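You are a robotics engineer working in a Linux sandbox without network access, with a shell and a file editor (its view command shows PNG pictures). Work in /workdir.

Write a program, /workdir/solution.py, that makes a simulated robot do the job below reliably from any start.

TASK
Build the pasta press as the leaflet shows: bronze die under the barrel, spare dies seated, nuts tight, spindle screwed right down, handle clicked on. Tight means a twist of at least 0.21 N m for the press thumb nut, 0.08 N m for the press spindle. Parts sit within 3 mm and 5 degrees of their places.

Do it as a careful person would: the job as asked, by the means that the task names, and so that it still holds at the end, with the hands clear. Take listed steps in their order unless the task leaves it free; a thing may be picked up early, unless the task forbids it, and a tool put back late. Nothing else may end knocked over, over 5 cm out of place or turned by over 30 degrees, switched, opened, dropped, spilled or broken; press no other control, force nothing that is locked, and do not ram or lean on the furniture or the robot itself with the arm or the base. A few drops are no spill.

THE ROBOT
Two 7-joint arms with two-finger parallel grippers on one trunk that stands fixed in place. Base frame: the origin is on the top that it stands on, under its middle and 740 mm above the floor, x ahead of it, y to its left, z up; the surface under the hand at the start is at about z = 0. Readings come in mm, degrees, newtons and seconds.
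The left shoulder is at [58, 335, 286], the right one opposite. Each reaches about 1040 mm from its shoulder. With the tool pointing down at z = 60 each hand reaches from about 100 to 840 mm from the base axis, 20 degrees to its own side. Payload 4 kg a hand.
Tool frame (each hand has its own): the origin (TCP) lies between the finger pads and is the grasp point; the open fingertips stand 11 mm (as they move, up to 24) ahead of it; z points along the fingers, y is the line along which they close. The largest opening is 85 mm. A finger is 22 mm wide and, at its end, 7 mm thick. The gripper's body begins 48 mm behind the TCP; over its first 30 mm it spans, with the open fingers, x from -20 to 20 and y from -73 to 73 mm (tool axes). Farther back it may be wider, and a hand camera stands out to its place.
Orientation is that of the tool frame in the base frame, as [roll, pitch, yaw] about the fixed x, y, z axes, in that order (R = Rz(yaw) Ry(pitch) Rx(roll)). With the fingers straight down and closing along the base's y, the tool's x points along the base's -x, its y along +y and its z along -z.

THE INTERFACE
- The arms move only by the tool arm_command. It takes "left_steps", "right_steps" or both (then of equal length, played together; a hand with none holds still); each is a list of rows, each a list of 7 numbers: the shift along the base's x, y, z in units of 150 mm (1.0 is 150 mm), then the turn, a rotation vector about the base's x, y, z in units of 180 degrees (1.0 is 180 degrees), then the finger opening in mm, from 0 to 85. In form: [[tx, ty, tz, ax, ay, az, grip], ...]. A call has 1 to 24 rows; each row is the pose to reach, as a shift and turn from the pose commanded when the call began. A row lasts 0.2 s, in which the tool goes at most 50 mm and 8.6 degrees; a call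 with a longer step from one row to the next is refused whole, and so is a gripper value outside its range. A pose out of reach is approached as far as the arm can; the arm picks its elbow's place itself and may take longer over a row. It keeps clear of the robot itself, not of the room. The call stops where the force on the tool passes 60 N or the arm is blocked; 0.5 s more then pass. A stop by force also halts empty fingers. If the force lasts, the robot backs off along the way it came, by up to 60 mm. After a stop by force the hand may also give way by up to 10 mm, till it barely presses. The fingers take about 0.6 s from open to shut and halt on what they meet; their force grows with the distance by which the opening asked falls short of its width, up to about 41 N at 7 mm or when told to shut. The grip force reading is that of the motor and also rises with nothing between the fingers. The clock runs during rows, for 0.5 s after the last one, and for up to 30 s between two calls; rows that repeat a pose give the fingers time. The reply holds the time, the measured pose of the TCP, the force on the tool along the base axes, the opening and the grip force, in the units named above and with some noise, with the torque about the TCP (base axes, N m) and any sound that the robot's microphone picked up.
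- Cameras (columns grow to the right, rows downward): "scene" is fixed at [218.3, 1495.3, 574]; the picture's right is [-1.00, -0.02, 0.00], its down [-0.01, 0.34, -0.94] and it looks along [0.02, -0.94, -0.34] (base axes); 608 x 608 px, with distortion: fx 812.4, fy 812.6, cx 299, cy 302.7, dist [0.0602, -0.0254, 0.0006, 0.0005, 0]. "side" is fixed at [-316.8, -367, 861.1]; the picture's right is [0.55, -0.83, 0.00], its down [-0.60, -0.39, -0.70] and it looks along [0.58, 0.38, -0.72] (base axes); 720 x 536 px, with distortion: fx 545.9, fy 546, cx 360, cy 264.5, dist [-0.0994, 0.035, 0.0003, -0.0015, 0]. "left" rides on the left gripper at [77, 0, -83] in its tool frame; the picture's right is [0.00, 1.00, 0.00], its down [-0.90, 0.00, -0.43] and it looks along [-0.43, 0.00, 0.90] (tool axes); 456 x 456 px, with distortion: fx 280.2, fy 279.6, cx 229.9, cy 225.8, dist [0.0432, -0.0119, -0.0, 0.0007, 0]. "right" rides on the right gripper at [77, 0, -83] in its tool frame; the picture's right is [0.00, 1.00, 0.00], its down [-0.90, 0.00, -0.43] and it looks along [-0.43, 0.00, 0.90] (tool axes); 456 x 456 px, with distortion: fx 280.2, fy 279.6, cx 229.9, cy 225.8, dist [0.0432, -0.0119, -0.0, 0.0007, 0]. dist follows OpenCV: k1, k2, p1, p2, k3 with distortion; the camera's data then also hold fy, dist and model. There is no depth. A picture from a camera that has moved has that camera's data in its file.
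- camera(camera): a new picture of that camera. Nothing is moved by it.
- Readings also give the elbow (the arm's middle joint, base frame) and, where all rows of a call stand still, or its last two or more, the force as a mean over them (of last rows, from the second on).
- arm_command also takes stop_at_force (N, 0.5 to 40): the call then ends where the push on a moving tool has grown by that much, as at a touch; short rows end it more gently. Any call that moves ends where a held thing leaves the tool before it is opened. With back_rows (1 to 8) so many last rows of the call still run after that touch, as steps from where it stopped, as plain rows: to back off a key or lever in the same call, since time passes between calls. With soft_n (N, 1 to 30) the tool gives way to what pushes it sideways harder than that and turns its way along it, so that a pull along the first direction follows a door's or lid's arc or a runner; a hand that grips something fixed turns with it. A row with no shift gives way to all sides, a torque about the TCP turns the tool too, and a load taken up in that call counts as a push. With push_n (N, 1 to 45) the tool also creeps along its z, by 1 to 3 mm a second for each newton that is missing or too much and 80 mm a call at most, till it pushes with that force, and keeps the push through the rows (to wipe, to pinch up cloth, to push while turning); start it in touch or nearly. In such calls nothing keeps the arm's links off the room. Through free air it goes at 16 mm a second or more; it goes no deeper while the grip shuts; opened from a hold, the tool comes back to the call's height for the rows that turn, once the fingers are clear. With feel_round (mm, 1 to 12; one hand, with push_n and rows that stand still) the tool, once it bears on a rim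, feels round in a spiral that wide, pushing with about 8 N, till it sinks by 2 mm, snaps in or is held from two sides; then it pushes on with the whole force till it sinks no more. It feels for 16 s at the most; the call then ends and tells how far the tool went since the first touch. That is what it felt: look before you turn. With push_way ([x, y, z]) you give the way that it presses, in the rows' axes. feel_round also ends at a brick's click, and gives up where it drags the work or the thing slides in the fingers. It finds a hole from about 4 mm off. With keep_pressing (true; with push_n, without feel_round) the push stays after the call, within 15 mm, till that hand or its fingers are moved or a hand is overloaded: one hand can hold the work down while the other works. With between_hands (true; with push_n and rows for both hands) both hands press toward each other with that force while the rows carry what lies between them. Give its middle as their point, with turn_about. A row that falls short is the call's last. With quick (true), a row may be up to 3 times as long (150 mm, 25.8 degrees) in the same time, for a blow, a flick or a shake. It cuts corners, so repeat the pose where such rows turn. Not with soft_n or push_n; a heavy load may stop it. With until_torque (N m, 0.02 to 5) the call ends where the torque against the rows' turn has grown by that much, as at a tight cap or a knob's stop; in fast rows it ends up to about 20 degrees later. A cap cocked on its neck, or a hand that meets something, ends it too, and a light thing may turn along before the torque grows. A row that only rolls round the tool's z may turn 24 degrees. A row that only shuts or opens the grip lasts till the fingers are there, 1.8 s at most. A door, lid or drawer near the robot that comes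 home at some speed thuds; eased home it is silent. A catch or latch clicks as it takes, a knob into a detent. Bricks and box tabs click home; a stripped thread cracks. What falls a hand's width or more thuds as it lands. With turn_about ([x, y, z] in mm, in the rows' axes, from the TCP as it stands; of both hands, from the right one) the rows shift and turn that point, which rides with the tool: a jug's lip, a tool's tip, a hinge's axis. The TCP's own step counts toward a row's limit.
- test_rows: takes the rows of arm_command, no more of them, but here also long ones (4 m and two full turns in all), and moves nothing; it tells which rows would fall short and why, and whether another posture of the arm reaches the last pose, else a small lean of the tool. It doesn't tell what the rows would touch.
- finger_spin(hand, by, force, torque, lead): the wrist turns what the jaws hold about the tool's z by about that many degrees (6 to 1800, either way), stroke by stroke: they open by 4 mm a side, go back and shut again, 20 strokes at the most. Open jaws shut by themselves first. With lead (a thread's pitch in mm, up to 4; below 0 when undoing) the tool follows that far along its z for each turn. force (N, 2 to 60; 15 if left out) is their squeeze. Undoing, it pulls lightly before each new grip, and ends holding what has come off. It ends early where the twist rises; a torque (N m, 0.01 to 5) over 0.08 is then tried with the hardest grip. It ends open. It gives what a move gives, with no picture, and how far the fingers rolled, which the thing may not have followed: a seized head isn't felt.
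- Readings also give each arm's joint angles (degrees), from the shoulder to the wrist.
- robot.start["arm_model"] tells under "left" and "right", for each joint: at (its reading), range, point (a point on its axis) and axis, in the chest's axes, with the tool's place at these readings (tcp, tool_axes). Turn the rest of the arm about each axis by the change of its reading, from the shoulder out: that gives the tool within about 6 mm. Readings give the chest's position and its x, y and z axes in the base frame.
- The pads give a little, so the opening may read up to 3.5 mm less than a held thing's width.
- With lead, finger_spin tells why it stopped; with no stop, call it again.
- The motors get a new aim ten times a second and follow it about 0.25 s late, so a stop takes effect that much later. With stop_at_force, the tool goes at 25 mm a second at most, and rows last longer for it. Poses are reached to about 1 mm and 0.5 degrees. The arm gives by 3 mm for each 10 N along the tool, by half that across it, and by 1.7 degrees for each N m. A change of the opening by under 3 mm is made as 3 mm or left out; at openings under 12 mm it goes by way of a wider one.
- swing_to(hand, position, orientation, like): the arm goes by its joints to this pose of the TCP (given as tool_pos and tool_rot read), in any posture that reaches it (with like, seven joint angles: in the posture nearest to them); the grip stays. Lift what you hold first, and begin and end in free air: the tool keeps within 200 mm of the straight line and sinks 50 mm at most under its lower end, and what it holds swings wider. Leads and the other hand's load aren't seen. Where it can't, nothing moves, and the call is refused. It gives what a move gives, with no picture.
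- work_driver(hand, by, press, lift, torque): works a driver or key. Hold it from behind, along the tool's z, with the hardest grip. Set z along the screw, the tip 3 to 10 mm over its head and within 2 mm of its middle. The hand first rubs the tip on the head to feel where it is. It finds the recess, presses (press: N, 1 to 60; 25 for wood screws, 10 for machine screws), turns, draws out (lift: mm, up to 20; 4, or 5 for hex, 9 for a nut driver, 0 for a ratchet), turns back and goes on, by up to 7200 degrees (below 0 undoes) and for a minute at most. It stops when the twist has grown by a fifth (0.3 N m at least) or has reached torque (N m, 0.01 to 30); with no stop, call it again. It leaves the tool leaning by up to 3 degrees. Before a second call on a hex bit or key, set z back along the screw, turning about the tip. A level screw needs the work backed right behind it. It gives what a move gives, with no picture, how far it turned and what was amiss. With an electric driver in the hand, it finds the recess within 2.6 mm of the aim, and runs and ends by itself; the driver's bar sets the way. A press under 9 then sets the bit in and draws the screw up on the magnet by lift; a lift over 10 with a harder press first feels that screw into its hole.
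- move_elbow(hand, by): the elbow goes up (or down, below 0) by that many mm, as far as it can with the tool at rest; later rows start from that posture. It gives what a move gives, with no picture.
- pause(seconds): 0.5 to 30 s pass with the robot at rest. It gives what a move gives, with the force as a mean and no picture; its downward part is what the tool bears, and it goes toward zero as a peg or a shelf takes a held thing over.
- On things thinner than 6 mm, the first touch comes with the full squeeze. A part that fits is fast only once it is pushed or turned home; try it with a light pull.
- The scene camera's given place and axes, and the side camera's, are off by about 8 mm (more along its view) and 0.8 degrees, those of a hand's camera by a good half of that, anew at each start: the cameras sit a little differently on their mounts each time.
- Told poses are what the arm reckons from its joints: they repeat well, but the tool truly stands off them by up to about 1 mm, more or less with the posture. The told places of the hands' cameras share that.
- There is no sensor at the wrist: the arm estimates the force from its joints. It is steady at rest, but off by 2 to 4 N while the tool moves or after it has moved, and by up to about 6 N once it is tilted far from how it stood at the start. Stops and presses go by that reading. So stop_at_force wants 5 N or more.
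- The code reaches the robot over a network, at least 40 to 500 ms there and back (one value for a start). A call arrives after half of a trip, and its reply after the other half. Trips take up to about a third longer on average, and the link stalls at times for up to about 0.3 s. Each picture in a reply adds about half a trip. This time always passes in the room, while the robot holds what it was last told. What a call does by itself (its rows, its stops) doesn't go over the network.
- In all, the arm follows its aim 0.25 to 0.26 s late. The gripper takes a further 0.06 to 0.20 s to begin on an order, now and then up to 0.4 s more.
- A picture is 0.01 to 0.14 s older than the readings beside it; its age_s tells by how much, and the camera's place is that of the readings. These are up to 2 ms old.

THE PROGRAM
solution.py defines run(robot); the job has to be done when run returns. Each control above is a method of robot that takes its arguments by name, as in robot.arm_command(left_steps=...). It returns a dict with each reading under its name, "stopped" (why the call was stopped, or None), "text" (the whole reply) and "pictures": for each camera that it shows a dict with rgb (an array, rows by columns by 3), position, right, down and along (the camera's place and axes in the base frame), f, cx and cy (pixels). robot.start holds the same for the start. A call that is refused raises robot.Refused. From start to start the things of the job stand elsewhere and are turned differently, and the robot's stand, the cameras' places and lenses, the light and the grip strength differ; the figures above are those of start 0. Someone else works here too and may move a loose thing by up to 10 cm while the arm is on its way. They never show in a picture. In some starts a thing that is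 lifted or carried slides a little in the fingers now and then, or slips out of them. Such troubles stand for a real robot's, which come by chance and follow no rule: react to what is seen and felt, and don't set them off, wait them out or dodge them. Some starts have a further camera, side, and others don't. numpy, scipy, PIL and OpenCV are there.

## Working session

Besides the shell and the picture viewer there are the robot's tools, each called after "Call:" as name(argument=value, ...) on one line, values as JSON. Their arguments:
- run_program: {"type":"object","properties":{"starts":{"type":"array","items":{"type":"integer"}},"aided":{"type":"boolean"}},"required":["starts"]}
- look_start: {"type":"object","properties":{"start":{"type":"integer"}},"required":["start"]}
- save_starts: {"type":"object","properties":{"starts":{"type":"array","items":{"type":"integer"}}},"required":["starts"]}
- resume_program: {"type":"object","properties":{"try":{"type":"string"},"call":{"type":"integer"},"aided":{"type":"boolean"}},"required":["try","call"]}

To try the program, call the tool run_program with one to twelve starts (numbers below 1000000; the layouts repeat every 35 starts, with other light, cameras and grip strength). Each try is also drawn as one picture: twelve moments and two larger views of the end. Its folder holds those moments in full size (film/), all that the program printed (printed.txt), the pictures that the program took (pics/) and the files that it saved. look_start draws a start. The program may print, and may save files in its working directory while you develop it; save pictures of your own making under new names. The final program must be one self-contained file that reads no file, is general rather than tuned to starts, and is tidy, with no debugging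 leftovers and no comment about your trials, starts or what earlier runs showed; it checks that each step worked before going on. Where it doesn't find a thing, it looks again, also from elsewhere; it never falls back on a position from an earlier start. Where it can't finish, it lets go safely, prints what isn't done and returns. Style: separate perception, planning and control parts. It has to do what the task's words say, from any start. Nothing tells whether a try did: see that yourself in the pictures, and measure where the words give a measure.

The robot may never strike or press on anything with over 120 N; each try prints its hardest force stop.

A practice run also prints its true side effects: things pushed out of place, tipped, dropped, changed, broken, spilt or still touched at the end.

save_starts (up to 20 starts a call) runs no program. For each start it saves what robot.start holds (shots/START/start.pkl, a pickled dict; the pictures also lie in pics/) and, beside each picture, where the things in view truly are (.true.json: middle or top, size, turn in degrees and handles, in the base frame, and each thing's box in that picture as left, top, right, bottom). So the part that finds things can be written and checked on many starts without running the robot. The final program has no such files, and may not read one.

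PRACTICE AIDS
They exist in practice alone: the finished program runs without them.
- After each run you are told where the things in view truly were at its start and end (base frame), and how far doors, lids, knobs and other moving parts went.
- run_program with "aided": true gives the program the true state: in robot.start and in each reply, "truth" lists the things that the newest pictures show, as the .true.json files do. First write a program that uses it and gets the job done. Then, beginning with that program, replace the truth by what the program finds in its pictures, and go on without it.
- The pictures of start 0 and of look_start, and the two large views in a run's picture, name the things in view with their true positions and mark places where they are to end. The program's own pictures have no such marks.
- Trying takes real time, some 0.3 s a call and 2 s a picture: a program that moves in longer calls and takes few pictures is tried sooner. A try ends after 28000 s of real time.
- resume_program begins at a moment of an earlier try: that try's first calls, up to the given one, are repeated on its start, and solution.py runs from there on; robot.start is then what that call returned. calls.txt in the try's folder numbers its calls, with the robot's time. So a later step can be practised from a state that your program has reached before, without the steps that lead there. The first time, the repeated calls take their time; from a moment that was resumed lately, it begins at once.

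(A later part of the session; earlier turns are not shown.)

```bash
cd /workdir && ls && wc -l src/* dev/* && ls runs | tail -30
```

```text
dev
pics
runs
shots
solution.py
src
start0
view
   265 src/10_geometry.py
   172 src/20_models.py
   265 src/30_camera.py
   449 src/40_scene.py
   274 src/50_planning.py
   313 src/55_transfer.py
   179 src/60_control.py
    84 src/65_crew.py
    88 src/70_scout.py
   413 src/80_builder.py
    10 src/90_run.py
    14 dev/build.py
    29 dev/cal.pkl
     1 dev/cal0.pkl
    38 dev/cal0.py
     6 dev/core.py
     7 dev/dry.py
     4 dev/ed.py
    22 dev/fake.py
    70 dev/hooks.py
    22 dev/kin0.py
    35 dev/kin1.py
    17 dev/lay2.py
    29 dev/laymap.py
    13 dev/layouts.py
    59 dev/lib0.py
    44 dev/logs.py
     8 dev/meas0.py
    14 dev/mosaic.py
    19 dev/ortho0.py
     9 dev/ov.py
    42 dev/plan_all.py
    16 dev/raw1.py
     9 dev/raws.py
    34 dev/rect0.py
    28 dev/replay.py
    13 dev/run_a.py
    35 dev/run_nut.py
    39 dev/run_survey.py
    28 dev/run_touch.py
     2 dev/scene0.pkl
     4 dev/scene10.pkl
     1 dev/scene2.pkl
     1 dev/scene24.pkl
     3 dev/scene3.pkl
     4 dev/scene4.pkl
     1 dev/scene5.pkl
     2 dev/scene6.pkl
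     3 dev/scene7.pkl
    17 dev/sheet.py
     6 dev/t1.py
    13 dev/t10.py
    17 dev/t11.py
    15 dev/t12.py
     6 dev/t13.py
    11 dev/t14.py
     8 dev/t15.py
     6 dev/t16.py
    13 dev/t17.py
    17 dev/t18.py
     5 dev/t19.py
    26 dev/t2.py
     7 dev/t20.py
    29 dev/t21.py
    10 dev/t22.py
     6 dev/t23.py
     6 dev/t3.py
    22 dev/t4.py
    26 dev/t5.py
     7 dev/t6.py
    20 dev/t7.py
    22 dev/t8.py
    12 dev/t9.py
  3564 total
011_start0
012_start0
013_start0
013_start2
013_start3
013_start7
014_start0
014_start2
014_start3
014_start7
015_start0
016_start0
017_start0
018_start0
019_start0
020_start0
021_start0
022_start0
023_start1
023_start10
023_start11
023_start12
023_start13
023_start14
023_start4
023_start5
023_start6
023_start7
023_start8
023_start9
```

```bash
cd /workdir && cat src/00* 2>/dev/null; cat src/10_geometry.py src/20_models.py
```

```text
import copy
import functools
import itertools
import warnings

import cv2
import numpy as np
from scipy import ndimage, spatial
from scipy.spatial.transform import Rotation


# ======================================================================================
# Geometry.  Lengths are in mm, angles in degrees, poses are 4 x 4 matrices.
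# ======================================================================================

X, Y, Z = np.eye(3)


def shift(x=0.0, y=0.0, z=0.0):
    pose = np.eye(4)
    pose[:3, 3] = x, y, z
    return pose


def turn(vector):
    """The pose that turns about the origin by a rotation vector."""
    pose = np.eye(4)
    pose[:3, :3] = cv2.Rodrigues(np.radians(np.asarray(vector, float)))[0]
    return pose


def turn_of(pose):
    return Rotation.from_matrix(pose[:3, :3]).as_rotvec(degrees=True)


def planar(x, y, z=0.0, yaw=0.0):
    return shift(x, y, z) @ turn(Z * yaw)


def inverse(pose):
    return np.linalg.inv(pose)


def carry(pose, points):
    return np.asarray(points, float) @ pose[:3, :3].T + pose[:3, 3]


def moved(pose, offset):
    return shift(*offset) @ pose


def raised(pose, height):
    return shift(z=height) @ pose


def turned_about(pose, vector, point):
    return shift(*point) @ turn(vector) @ shift(*-np.asarray(point)) @ pose


def unit(vector):
    return vector / np.maximum(np.linalg.norm(vector, axis=-1, keepdims=True), 1e-9)


def wrap(angle):
    return (angle + 180.0) % 360.0 - 180.0


def heading(vector):
    return float(np.degrees(np.arctan2(vector[1], vector[0])))


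def yaw_of(pose):
    return heading(pose[:3, 0])


def swing_between(start, end):
    """The shortest rotation vector that takes one direction into another."""
    axis = np.cross(start, end)
    return unit(axis) * np.degrees(np.arctan2(np.linalg.norm(axis), start @ end))


def distance(a, b):
    return float(np.linalg.norm(a[:3, 3] - b[:3, 3]))


def angle_between(a, b):
    cosine = (np.sum(a[:3, :3] * b[:3, :3]) - 1) / 2
    return float(np.degrees(np.arccos(np.clip(cosine, -1, 1))))


def alike(a, b, length, angle):
    return distance(a, b) < length and angle_between(a, b) < angle


POINTING_DOWN = np.diag([1.0, -1.0, -1.0, 1.0])


def tool_pose(position, yaw, lean=0.0):
    """The tool pointing down with its camera toward `yaw`, leaning toward the camera's side."""
    return planar(*position, yaw) @ turn(Y * lean) @ POINTING_DOWN


def yaw_and_swing(pose):
    """A tool's orientation as a yaw that follows a swing away from pointing down."""
    swing = swing_between(-Z, pose[:3, 2])
    yaw = yaw_of(turn(-swing) @ pose)
    return yaw, turn(-Z * yaw)[:3, :3] @ swing


class Solid:
    """A box, or a round solid whose radius grows along its z by `flare`, by half sizes and pose."""

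    def __init__(self, round_, half, pose, flare=0.0):
        self.round = round_
        self.half = np.array(half, float)
        self.pose = pose
        self.flare = flare
        self.from_body = inverse(pose)

    def radius(self, z):
        return self.half[0] + self.flare * z

    def distance(self, points):
        """Signed distance of points, given in the body's frame."""
        local = carry(self.from_body, points)
        if self.round:
            over = np.stack([np.hypot(local[..., 0], local[..., 1]) - self.radius(local[..., 2]),
                             np.abs(local[..., 2]) - self.half[2]], axis=-1)
        else:
            over = np.abs(local) - self.half
        return np.linalg.norm(np.maximum(over, 0), axis=-1) + np.minimum(over.max(axis=-1), 0)

    def hides(self, eye, points, grow):
        """Which points lie behind the solid, grown by so much, as seen from the eye."""
        eye = carry(self.from_body, eye)
        ray = carry(self.from_body, points) - eye
        ray[np.abs(ray) < 1e-9] = 1e-9
        half = self.half + grow
        one, other = (-half - eye) / ray, (half - eye) / ray
        enter, leave = np.minimum(one, other), np.maximum(one, other)
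        if self.round:
            radius, widening = self.radius(eye[2]) + grow, self.flare * ray[:, 2]
            a = ray[:, 0] ** 2 + ray[:, 1] ** 2 - widening ** 2
            b = ray[:, :2] @ eye[:2] - widening * radius
            root = np.sqrt(np.maximum(b * b - a * (eye[:2] @ eye[:2] - radius ** 2), 0))
            enter[:, 0] = enter[:, 1] = np.where((a < 0) & (widening < 0), 0, (-b - root) / a)
            leave[:, 0] = leave[:, 1] = np.where((a < 0) & (widening > 0), 1, (-b + root) / a)
        return np.maximum(enter.max(axis=1), 0) < np.minimum(leave.min(axis=1), 1)

    def surface(self, spacing):
        """Points spread over the surface, in the body's frame."""
        x, y, z = (np.linspace(-h, h, int(np.ceil(2 * h / spacing)) + 1) for h in self.half)
        grid = np.stack(np.meshgrid(x, y, z), axis=-1).reshape(-1, 3)
        grid = grid[(np.abs(grid) > self.half - 1e-6).any(axis=1)]
        if self.round:
            square = np.abs(grid[:, :2]).max(axis=1, keepdims=True)
            grid[:, :2] = unit(grid[:, :2]) * square * self.radius(grid[:, 2:]) / self.half[0]
        return carry(self.pose, grid)


def box(xs, ys, zs):
    low, high = np.array([xs, ys, zs], float).T
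    return Solid(False, np.abs(high - low) / 2, shift(*(low + high) / 2))


def cone(radii, low, high, frame=np.eye(4)):
    radius, flare = sum(radii) / 2, (radii[1] - radii[0]) / (high - low)
    return Solid(True, (radius, radius, (high - low) / 2), frame @ shift(z=(low + high) / 2), flare)


def cylinder(radius, low, high, frame=np.eye(4)):
    return cone((radius, radius), low, high, frame)


def frame_along(start, end):
    """A pose at one point whose z runs toward another."""
    return shift(*start) @ turn(swing_between(Z, unit(end - start)))


def ring(radius, z, frame=np.eye(4)):
    """A circular edge as points and tangents."""
    angle = np.linspace(0, 2 * np.pi, int(np.clip(3 * radius, 20, 56)), endpoint=False)
    radial = np.stack([np.cos(angle), np.sin(angle), 0 * angle], axis=1)
    return carry(frame, radius * radial + z * Z), np.cross(Z, radial) @ frame[:3, :3].T


def line(start, end, spacing=4.0):
    """A straight edge as points and tangents."""
    start, end = np.array(start, float), np.array(end, float)
    count = max(2, int(np.linalg.norm(end - start) / spacing))
    along = (np.arange(count)[:, None] + 0.5) / count
    return start + along * (end - start), np.tile(unit(end - start), (count, 1))


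def joined(edges):
    return tuple(np.concatenate(parts) for parts in zip(*edges))


def rectangle(half_x, half_y, z, corner=1.5):
    """The straight stretches of a level rectangle's sides."""
    x, y = half_x - corner, half_y - corner
    return joined([line((-x, s * half_y, z), (x, s * half_y, z)) for s in (-1, 1)]
                  + [line((s * half_x, -y, z), (s * half_x, y, z)) for s in (-1, 1)])


class Shape:
    """Solids that fill a thing and the edges by which it shows in a picture."""

    def __init__(self, solids, edges=None, spacing=7.0):
        self.solids = solids
        self.edges = joined(edges) if edges else (np.zeros((0, 3)), np.zeros((0, 3)))
        self.skins = [solid.surface(spacing) for solid in solids]
        self.points = np.concatenate(self.skins)
        self.hull = self.points[spatial.ConvexHull(self.points).vertices]
        self.low, self.high = self.points.min(axis=0), self.points.max(axis=0)
        self.middle = (self.low + self.high) / 2
        self.radius = float(np.linalg.norm(self.points - self.middle, axis=1).max())

    def distance(self, points):
        return np.min([solid.distance(points) for solid in self.solids], axis=0)

    def hides(self, eye, points, grow=0.0):
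        return np.any([solid.hides(eye, points, grow) for solid in self.solids], axis=0)

    def contour(self, eye):
        """The fixed edges and the flanks of the round solids, as seen from the eye."""
        edges = [self.edges]
        for solid in self.solids:
            x, y, z = carry(solid.from_body, eye)
            half, cosine = solid.half[2] - 1, solid.radius(z) / max(np.hypot(x, y), 1e-9)
            if solid.round and half > 1.4 and abs(cosine) < 0.67:
                for side in (-1, 1):
                    angle = np.arctan2(y, x) + side * np.arccos(cosine)
                    radial = np.array([np.cos(angle), np.sin(angle), 0])
                    ends = [solid.radius(level) * radial + level * Z for level in (-half, half)]
                    edges.append(line(*carry(solid.pose, ends), spacing=2.5))
        return joined(edges)


class Body:
    """A shape at a pose."""

    def __init__(self, shape, pose):
        self.shape = shape
        self.pose = pose

    @property
    def middle(self):
        return carry(self.pose, self.shape.middle)

    @property
    def points(self):
        return carry(self.pose, self.shape.points)

    def distance(self, points):
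        return self.shape.distance(carry(inverse(self.pose), points))

    def hides(self, eye, points, grow=0.0):
        rays, offset = unit(points - eye), self.middle - eye
        near = offset @ offset - (rays @ offset) ** 2 < (self.shape.radius + abs(grow)) ** 2
        hidden = np.zeros(len(points), bool)
        if near.any():
            back = inverse(self.pose)
            hidden[near] = self.shape.hides(carry(back, eye), carry(back, points[near]), grow)
        return hidden


# ======================================================================================
# What the kit, its surroundings and the hand look like
# ======================================================================================

SLAB = 16.0                     # top of the base's slab
ROD_TOP = 220.0
ROD_X, ROD_Y = 72.0, 25.0       # the rods in the base's frame; the press's axis lies between
SEAT_X, SEAT_Y = 49.0, -42.0    # the seats of the spare dies
ALONG_X = turn(Y * 90)


def turned_part(steps, bores=()):
    """A round part of (radius, low, high) steps; bores are (radius, z) mouths in its faces."""
    edges = [ring(radius, z) for radius, low, high in steps for z in (low, high)]
    return Shape([cylinder(*step) for step in steps], edges + [ring(*bore) for bore in bores])


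def cross_piece(half_width, solids, edges):
    holes = [ring(4.7, z, shift(side * ROD_X)) for side in (-1, 1) for z in (0, 12)]
    return Shape([box((-88, 88), (-half_width, half_width), (0, 12))] + solids,
                 [rectangle(88, half_width, z) for z in (0, 12)] + holes + edges)


def base_shape():
    rods = [cylinder(4, SLAB, ROD_TOP, shift(side * ROD_X, ROD_Y)) for side in (-1, 1)]
    slab = [box((-102, 102), (-69, 69), (0, SLAB - 2)), box((-100, 100), (-67, 67), (0, SLAB))]
    return Shape(slab + rods, [rectangle(102, 69, z, corner=5) for z in (0, SLAB - 2)])


def dish_shape():
    corners = [cylinder(8, 0, 24, shift(45 * a, 20 * b)) for a in (-1, 1) for b in (-1, 1)]
    return Shape([box((-45, 45), (-28, 28), (0, 24)), box((-53, 53), (-20, 20), (0, 24))] + corners,
                 [rectangle(53, 28, 24, corner=8), rectangle(53, 28, 0, corner=8)])


def handle_shape():
    solids, edges = [cylinder(14, 0, 27), cone((14, 12), 27, 30)], [ring(14, 0), ring(14, 27), ring(12, 30)]
    for axis in (planar(0, 0, 21.5, yaw) @ ALONG_X for yaw in (0, 180)):
        solids += [cone((6.9, 9), 10, 72, axis), cone((9, 6), 72, 76, axis)]
        edges += [ring(9, 72, axis), ring(6, 76, axis)]
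    return Shape(solids, edges)


def rack_shape():
    """The wooden rack, from the middle between its two outer pegs toward the spindle's cup."""
    pegs = [cylinder(4, 10, 36, shift(x)) for x in (-137.5, -82.5, -27.5, 27.5)]
    return Shape([box((-165, 112), (-27, 27), (0, 10)), cylinder(15, 10, 40, shift(84.5))] + pegs,
                 [line((-160, y, 10), (107, y, 10)) for y in (-27, 27)])


def leaflet_shape():
    """The tent card, from the middle of its front edge; x points away from the robot."""
    slope = shift(z=4) @ turn(Y * -53.3)
    corners = carry(slope, [(0, -210, 0), (0, 210, 0), (305, 210, 0), (305, -210, 0)])
    face = Solid(False, (152.5, 210, 2), slope @ shift(152.5, 0, -2))
    under = [box((0.75 * z + 3, 240 - 0.2 * z), (-209, 209), (0, z)) for z in (20, 80, 150, 230)]
    return Shape([face] + under,
                 [line(corners[i - 1], corners[i], 10) for i in range(3)], spacing=10)


DIE = turned_part([(20, 0, 15)])
SHAPES = {
    "base": base_shape(),
    "white die": DIE,
    "red die": DIE,
    "bronze die": DIE,
    "dish": dish_shape(),
    "short column": turned_part([(10, 0, 62)], [(5.2, 0), (5.2, 62)]),
    "long column": turned_part([(8, 0, 100)], [(5.2, 0), (5.2, 100)]),
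    "die plate": cross_piece(28, [], [ring(20.6, 12)]),
    "barrel": turned_part([(27, 0, 8), (23, 8, 64)], [(19, 64), (20.6, 0)]),
    "piston": turned_part([(18, 0, 15), (9, 15, 75)]),
    "bridge": cross_piece(18, [cylinder(15, 12, 22)], [ring(15, 22), ring(15, 12)]),
    "nut": turned_part([(8, 0, 5), (14, 5, 15)], [(4, 15), (4, 0)]),
    "spindle": turned_part([(7, 0, 66), (14, 66, 82), (5.5, 82, 96)]),
    "handle": handle_shape(),
    "rack": rack_shape(),
    "leaflet": leaflet_shape(),
}


class Part(Body):
    def __init__(self, kind, pose):
        super().__init__(SHAPES[kind], pose)
        self.kind = kind
        self.rest = None        # the way in which it rests while it is loose
        self.score = 0.0        # how well it matched when it was sought on the table
        self.step = None        # the step by which it was put on the press

    @property
    def fitted(self):
        return self.step is not None


def merged(parts):
    """Parts as one body, in the frame of the first."""
    solids, edges = [], []
    for part in parts:
        offset = inverse(parts[0].pose) @ part.pose
        points, tangents = part.shape.edges
        solids += [Solid(solid.round, solid.half, offset @ solid.pose, solid.flare)
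                   for solid in part.shape.solids]
        edges.append((carry(offset, points), tangents @ offset[:3, :3].T))
    return Body(Shape(solids, edges, spacing=15), parts[0].pose)


def fingertip(opening):
    """How far the fingertips stand ahead of the TCP; they swing on 57 mm links."""
    return 24.2 - 57.15 + np.sqrt(57.15 ** 2 - (opening / 2 - 6) ** 2)


def strut(start, end, half_across, half_thick):
    """A bar between two points that lie in the tool's x-z or y-z plane."""
    start, end = np.array(start, float), np.array(end, float)
    pose = shift(*(start + end) / 2) @ turn(swing_between(Z, unit(end - start)))
    half = (half_across, half_thick) if start[0] == end[0] else (half_thick, half_across)
    return Solid(False, (*half, np.linalg.norm(end - start) / 2), pose)


def both_fingers(opening, half_width, across, behind):
    """A box on each finger: from its pad outward, and from its tip backward."""
    return [box((-half_width, half_width), side * (opening / 2 + np.array(across)),
                fingertip(opening) - np.array(behind)) for side in (-1, 1)]


def tip_solids(opening):
    return both_fingers(opening, 11, (0, 7), (0, 38)) + both_fingers(opening, 8, (7, 14), (6, 44))


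def linkage_solids(opening):
    half, tip = opening / 2, fingertip(opening)
    solids = both_fingers(opening, 14, (2, 33), (41, 56))
    for side in (-1, 1):
        solids += [strut((0, side * (half + 7), tip - 40), (0, side * 12.7, -82), 19.5, 7),
                   strut((0, side * (half + 26), tip - 48),
                         (0, side * (58 + 0.1 * opening), -64 - 0.33 * opening), 9, 8)]
    return solids + [box((-16, 16), (-28, 28), (-62, -48)), box((-16, 16), (-44, 44), (-100, -62))]


WRIST_AND_CAMERA = [cylinder(39, -150, -100), cylinder(42, -260, -150),
                    box((-58, -31), (-17, 17), (-123, -82)),
                    Solid(False, (14, 14, 14), shift(82, 0, -99.5) @ turn(Y * -25.4)),
                    strut((36, 0, -123), (72, 0, -106), 6, 5),
                    box((30, 87), (-34, 34), (-172, -140)), box((30, 76), (-47, 47), (-172, -140))]


class Hand:
    """The hand's shapes in the tool's frame, at one opening."""

    def __init__(self, opening):
        tips, linkage = tip_solids(opening), linkage_solids(opening)
        self.tips = Shape(tips)
        self.fingers = Shape(tips + linkage)
        self.upper = Shape(linkage + WRIST_AND_CAMERA)
        self.whole = Shape(tips + linkage + WRIST_AND_CAMERA)


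_hands = functools.cache(Hand)


def hand(opening):
    return _hands(round(opening))


FOOT = Shape([cylinder(48, 0, 220), cylinder(74, 220, 340)], spacing=12)
UPPER_ARM = Shape([cylinder(52, 0, 421), cylinder(70, 370, 470)], spacing=20)
FOREARM = Shape([cylinder(52, 0, 365)], spacing=20)
WRIST = Shape([cylinder(50, -355, -260)], spacing=20)
TRUNK = Body(Shape([cylinder(44, 0, 70), box((-110, 55), (-30, 30), (70, 110)),
                    cylinder(26, 0, 800, shift(z=90) @ turn(Y * -20))], spacing=12), np.eye(4))
```

```bash
cd /workdir && cat src/30_camera.py
```

```text
# ======================================================================================
# Perception: pictures, and fitting shapes to their edges
# ======================================================================================

def tints(colours):
    """How warm, how green and how bright colours are, on a log scale."""
    red, green, blue = np.moveaxis(np.log(colours + np.float32(4)), -1, 0)
    return red - blue, green - (red + blue) / 2, (red + green + blue) / 3


def ramp(values, zero, one):
    return np.clip((values - zero) / (one - zero), 0, 1)


def looks_of(image, wood):
    """How much each pixel looks like each of the kit's materials, judged against the wood."""
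    warm, green, bright = (a - b for a, b in zip(tints(image), tints(wood)))
    wooden = ((np.abs(warm) < 0.2) & (np.abs(green) < 0.05)).astype(np.float32)
    around = [cv2.blur(layer, (61, 61)) for layer in (wooden * bright, wooden)]
    bright = bright - around[0] / (around[1] + 0.01)
    red = ramp(green, -0.15, -0.25)
    grey = ramp(warm, -0.22, -0.42) * ramp(green, 0.06, 0.02) * (1 - red)
    return {"green": ramp(green, 0.0, 0.07) * ramp(warm, -0.45, -0.65),
            "brass": ramp(green, 0.05, 0.12) * ramp(warm, -0.62, -0.42),
            "red": red,
            "brown": ramp(green - 0.09 * warm, -0.025, -0.06) * ramp(bright, 0.3, 0.1) * (1 - red),
            "grey": grey,
            "steel": grey * ramp(bright, -0.25, 0.0),
            "white": grey * ramp(bright, 0.1, 0.35),
            "black": grey * ramp(bright, -0.05, -0.25),
            "dark": ramp(bright, -0.1, -0.6),
            "pale": ramp(warm, -0.22, -0.42)}


class Mount:
    """How a hand's camera truly sits, as a correction of its told pose, and how it shows wood."""

    def __init__(self, picture):
        self.correction = np.eye(4)
        upper = picture["rgb"][:260].reshape(-1, 3).astype(np.float32)
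        warm = tints(upper)[0]
        self.wood = np.median(upper[np.abs(warm - np.percentile(warm, 80)) < 0.15], axis=0)


class View:
    """One picture of a hand camera, with the bodies of the robot that may stand in its way."""

    def __init__(self, picture, mount, robot):
        axes = np.array([picture["right"], picture["down"], picture["along"]], float).T
        self.told = shift(*picture["position"])
        self.told[:3, :3] = Rotation.from_matrix(axes).as_matrix()
        self.mount = mount
        self.robot = robot
        self.image = cv2.GaussianBlur(picture["rgb"].astype(np.float32), (0, 0), 0.7)
        self.size = np.array(self.image.shape[1::-1])
        self.lens = np.array([[picture["f"], 0, picture["cx"]],
                              [0, picture.get("fy", picture["f"]), picture["cy"]], [0, 0, 1]])
        self.distortion = np.array(picture.get("dist", np.zeros(5)), float)

    @property
    def pose(self):
        return self.told @ self.mount.correction

    @property
    def eye(self):
        return self.pose[:3, 3]

    def looks(self):
        return {look: (250 * layer).astype(np.uint8)
                for look, layer in looks_of(self.image, self.mount.wood).items()}

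    def project(self, points):
        local = carry(inverse(self.pose), points)
        depth = np.maximum(local[..., 2], 1e-3)
        x, y = (np.clip(local[..., i] / depth, -1.5, 1.5) for i in (0, 1))
        k1, k2, p1, p2, k3 = self.distortion
        r2 = x * x + y * y
        gain = 1 + r2 * (k1 + r2 * (k2 + r2 * k3))
        bent = np.stack([x * gain + 2 * p1 * x * y + p2 * (r2 + 2 * x * x),
                         y * gain + 2 * p2 * x * y + p1 * (r2 + 2 * y * y)], axis=-1)
        return bent * np.diag(self.lens)[:2] + self.lens[:2, 2]

    def rays(self, pixels):
        flat = cv2.undistortPoints(np.asarray(pixels, float).reshape(-1, 1, 2),
                                   self.lens, self.distortion)[:, 0]
        return unit(np.c_[flat, np.ones(len(flat))] @ self.pose[:3, :3].T)

    def on_level(self, pixels, height):
        rays = self.rays(pixels)
        return self.eye + rays * (height - self.eye[2]) / np.minimum(rays[:, 2:], -1e-3)

    def inside(self, pixels, margin=2.0):
        return ((pixels > margin) & (pixels < self.size - 1 - margin)).all(axis=-1)

    def colours(self, pixels, image=None):
        pixels = np.asarray(pixels, np.float32)
        grid = pixels.reshape(len(pixels), -1, 2)
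        found = cv2.remap(self.image if image is None else image, grid, None,
                          cv2.INTER_LINEAR, borderMode=cv2.BORDER_REPLICATE)
        return found.reshape(pixels.shape[:-1] + found.shape[2:])

    def share(self, look, pixels):
        """How much pixels have a look, from 0 to 1."""
        return self.colours(pixels, self.looks[look]) / np.float32(250)

    def shows(self, points, others=()):
        """Which points are in the picture, hidden neither by the robot nor by other bodies."""
        shown = self.inside(self.project(points), 5.0)
        for other in (*self.robot, *others):
            if shown.any():
                shown[shown] = ~other.hides(self.eye, points[shown], 0.7)
        return shown

    def open_at(self, level, others=()):
        """A mask of the pixels that see down to a level, past the robot and other bodies."""
        mask = np.zeros(self.image.shape[:2], np.uint8)
        mask[3:-3, 3:-3] = 1
        for body in (*self.robot, *others):
            for skin in body.shape.skins:
                points = carry(body.pose, skin)
                points = points[(points[:, 2] > level - 3) & ((points - self.eye) @ self.pose[:3, 2] > 20)]
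                if len(points) > 2:
                    outline = cv2.convexHull(self.project(points).round().astype(np.int32))
                    cv2.fillConvexPoly(mask, outline, 0)
                    cv2.polylines(mask, [outline], True, 0, 2 if body.shape.radius < 150 else 6)
        return mask.astype(np.float32)


class Contour:
    """The edge points of a body that a view should show, with their normals in the picture."""

    def __init__(self, body, view, others=()):
        eye = view.eye
        local, tangents = body.shape.contour(carry(inverse(body.pose), eye))
        points = carry(body.pose, local)
        rays = unit(points - eye)
        across = np.cross(rays, tangents @ body.pose[:3, :3].T)
        keep = (np.linalg.norm(across, axis=1) > 0.2) & ~body.hides(eye, points - 0.3 * rays, -0.1)
        across = unit(across) * np.linalg.norm(points - eye, axis=1)[:, None] / view.lens[0, 0]

        def covered(pixels):
            return body.hides(eye, points + pixels * across + 300 * rays)

        one, other = covered(0.5), covered(-0.5)
        outer = one != other
        keep &= outer | (covered(2.5) & covered(-2.5))
        self.unhidden = int(keep.sum())
        keep &= view.shows(points, others)
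        across[one] *= -1
        self.body, self.view = body, view
        self.local, self.outer = local[keep], outer[keep]
        points, across = points[keep], across[keep]
        along = view.project(points + 0.2 * tangents[keep] @ body.pose[:3, :3].T) - view.project(points)
        normals = unit(along[:, ::-1] * [1, -1])
        outward = np.sum(normals * (view.project(points + across) - view.project(points)), axis=1)
        self.normals = normals * np.where(outward < 0, -1, 1)[:, None]

    def __len__(self):
        return len(self.local)

    @property
    def pixels(self):
        return self.view.project(carry(self.body.pose, self.local))

    def match(self, reach, look=None):
        """Find the edge within so many pixels of each point: any, or the outline of a look."""
        steps = np.arange(-reach - 1.5, reach + 1.51, 0.5)
        pixels = self.pixels
        samples = pixels[:, None] + steps[:, None] * self.normals[:, None]
        along = self.normals[:, None, ::-1] * [1, -1]
        beside = [samples + side * along for side in (-1, 0, 1)]
        if look:
            profile = 100 * np.mean([self.view.share(look, row) for row in beside], axis=0)
            slope = np.maximum(profile[:, :-2] - profile[:, 2:], 0) * self.outer[:, None]
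            profile = profile[..., None]
        else:
            profile = np.mean([self.view.colours(row) for row in beside], axis=0)
            slope = np.linalg.norm(profile[:, 2:] - profile[:, :-2], axis=-1)
        steps = steps[2:-2]
        before, here, after = slope[:, :-2], slope[:, 1:-1], slope[:, 2:]
        merit = here * (here >= before) * (here > after) * np.exp(-0.5 * (steps / reach) ** 2)
        rows, best = np.arange(len(pixels)), merit.argmax(axis=1)
        before, here, after = before[rows, best], here[rows, best], after[rows, best]
        bend = np.maximum(2 * here - before - after, 1e-6)
        offsets = steps[best] + 0.25 * np.clip((after - before) / bend, -1, 1)
        self.targets = pixels + offsets[:, None] * self.normals
        contrast = here / (profile[rows, best + 2].mean(axis=-1) + 25)
        self.weights = np.clip((contrast - 0.04) / 0.12, 0, 1) * (merit[rows, best] > 0)

    def misses(self):
        """How far each point lies from the edge that was found for it, in pixels."""
        return np.sum((self.targets - self.pixels) * self.normals, axis=1)

    def slopes(self):
        """The points, and how a shift of each moves it along its normal."""
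        points = carry(self.body.pose, self.local)
        pixels = self.view.project(points)
        moves = [self.view.project(points + 0.1 * axis) - pixels for axis in np.eye(3)]
        return points, np.stack([np.sum(m * self.normals, axis=1) for m in moves], axis=1) * 10


def twist_pose(twist):
    return shift(*twist[:3]) @ turn(twist[3:])


def fit(freedoms, views, others=(), reaches=(4, 3, 2, 1.5), mounts=(), look=None):
    """Move bodies, and camera mounts if given, till their contours lie on the pictures' edges.

    `freedoms` maps each body to the rows (shift, turn about its middle) along which it may
    move; a row's length is how far it may be expected to.  Returns the last contours.
    """
    starts = dict(zip(freedoms, np.cumsum([0] + [len(rows) for rows in freedoms.values()])))
    count = sum(len(rows) for rows in freedoms.values())
    starts.update({mount: count + 6 * i for i, mount in enumerate(mounts)})
    count += 6 * len(mounts)
    mount_rows = np.diag([4.0, 4.0, 4.0, 0.5, 0.5, 0.5])
    total, contours = np.zeros(count), []
    for reach in reaches:
        contours = [Contour(body, view, [o for o in others if o is not body])
                    for body in freedoms for view in views]
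        contours = [contour for contour in contours if len(contour)]
        for contour in contours:
            contour.match(reach, look)
        for _ in range(3):
            normal, right = np.eye(count), -total
            for contour in contours:
                body, view, misses = contour.body, contour.view, contour.misses()
                points, slopes = contour.slopes()
                rows = np.zeros((len(points), count))
                turning = np.radians(np.cross(points - body.middle, slopes))
                rows[:, starts[body]:starts[body] + len(freedoms[body])] = \
                    np.c_[slopes, turning] @ freedoms[body].T
                if view.mount in starts:
                    axes = view.pose[:3, :3]
                    turning = np.radians(np.cross(points - view.eye, slopes))
                    rows[:, starts[view.mount]:starts[view.mount] + 6] = \
                        -np.c_[slopes @ axes, turning @ axes] @ mount_rows
                weights = contour.weights / (1 + (misses / (0.4 * reach)) ** 2) ** 2
                normal += (rows.T * weights) @ rows
                right = right + (rows.T * weights) @ misses
            step = np.linalg.solve(normal, right)
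            total = total + step
            for body, rows in freedoms.items():
                twist = step[starts[body]:starts[body] + len(rows)] @ rows
                body.pose = moved(turned_about(body.pose, twist[3:], body.middle), twist[:3])
            for mount in mounts:
                twist = step[starts[mount]:starts[mount] + 6] @ mount_rows
                mount.correction = mount.correction @ twist_pose(twist)
    return contours


def agreement(contours):
    """The share of contour points that lie on a clear edge."""
    count = sum(len(contour) for contour in contours)
    hits = sum(np.sum(contour.weights * np.exp(-0.5 * (contour.misses() / 0.8) ** 2))
               for contour in contours)
    return float(hits / max(count, 20))


EVERY_WAY = np.diag([3.0, 3.0, 3.0, 4.0, 4.0, 4.0])
ON_LEVEL = np.diag([5.0, 5.0, 0, 0, 0, 0])[:2]
ON_LEVEL_TURNING = np.diag([5.0, 5.0, 0, 0, 0, 5.0])[[0, 1, 5]]
```

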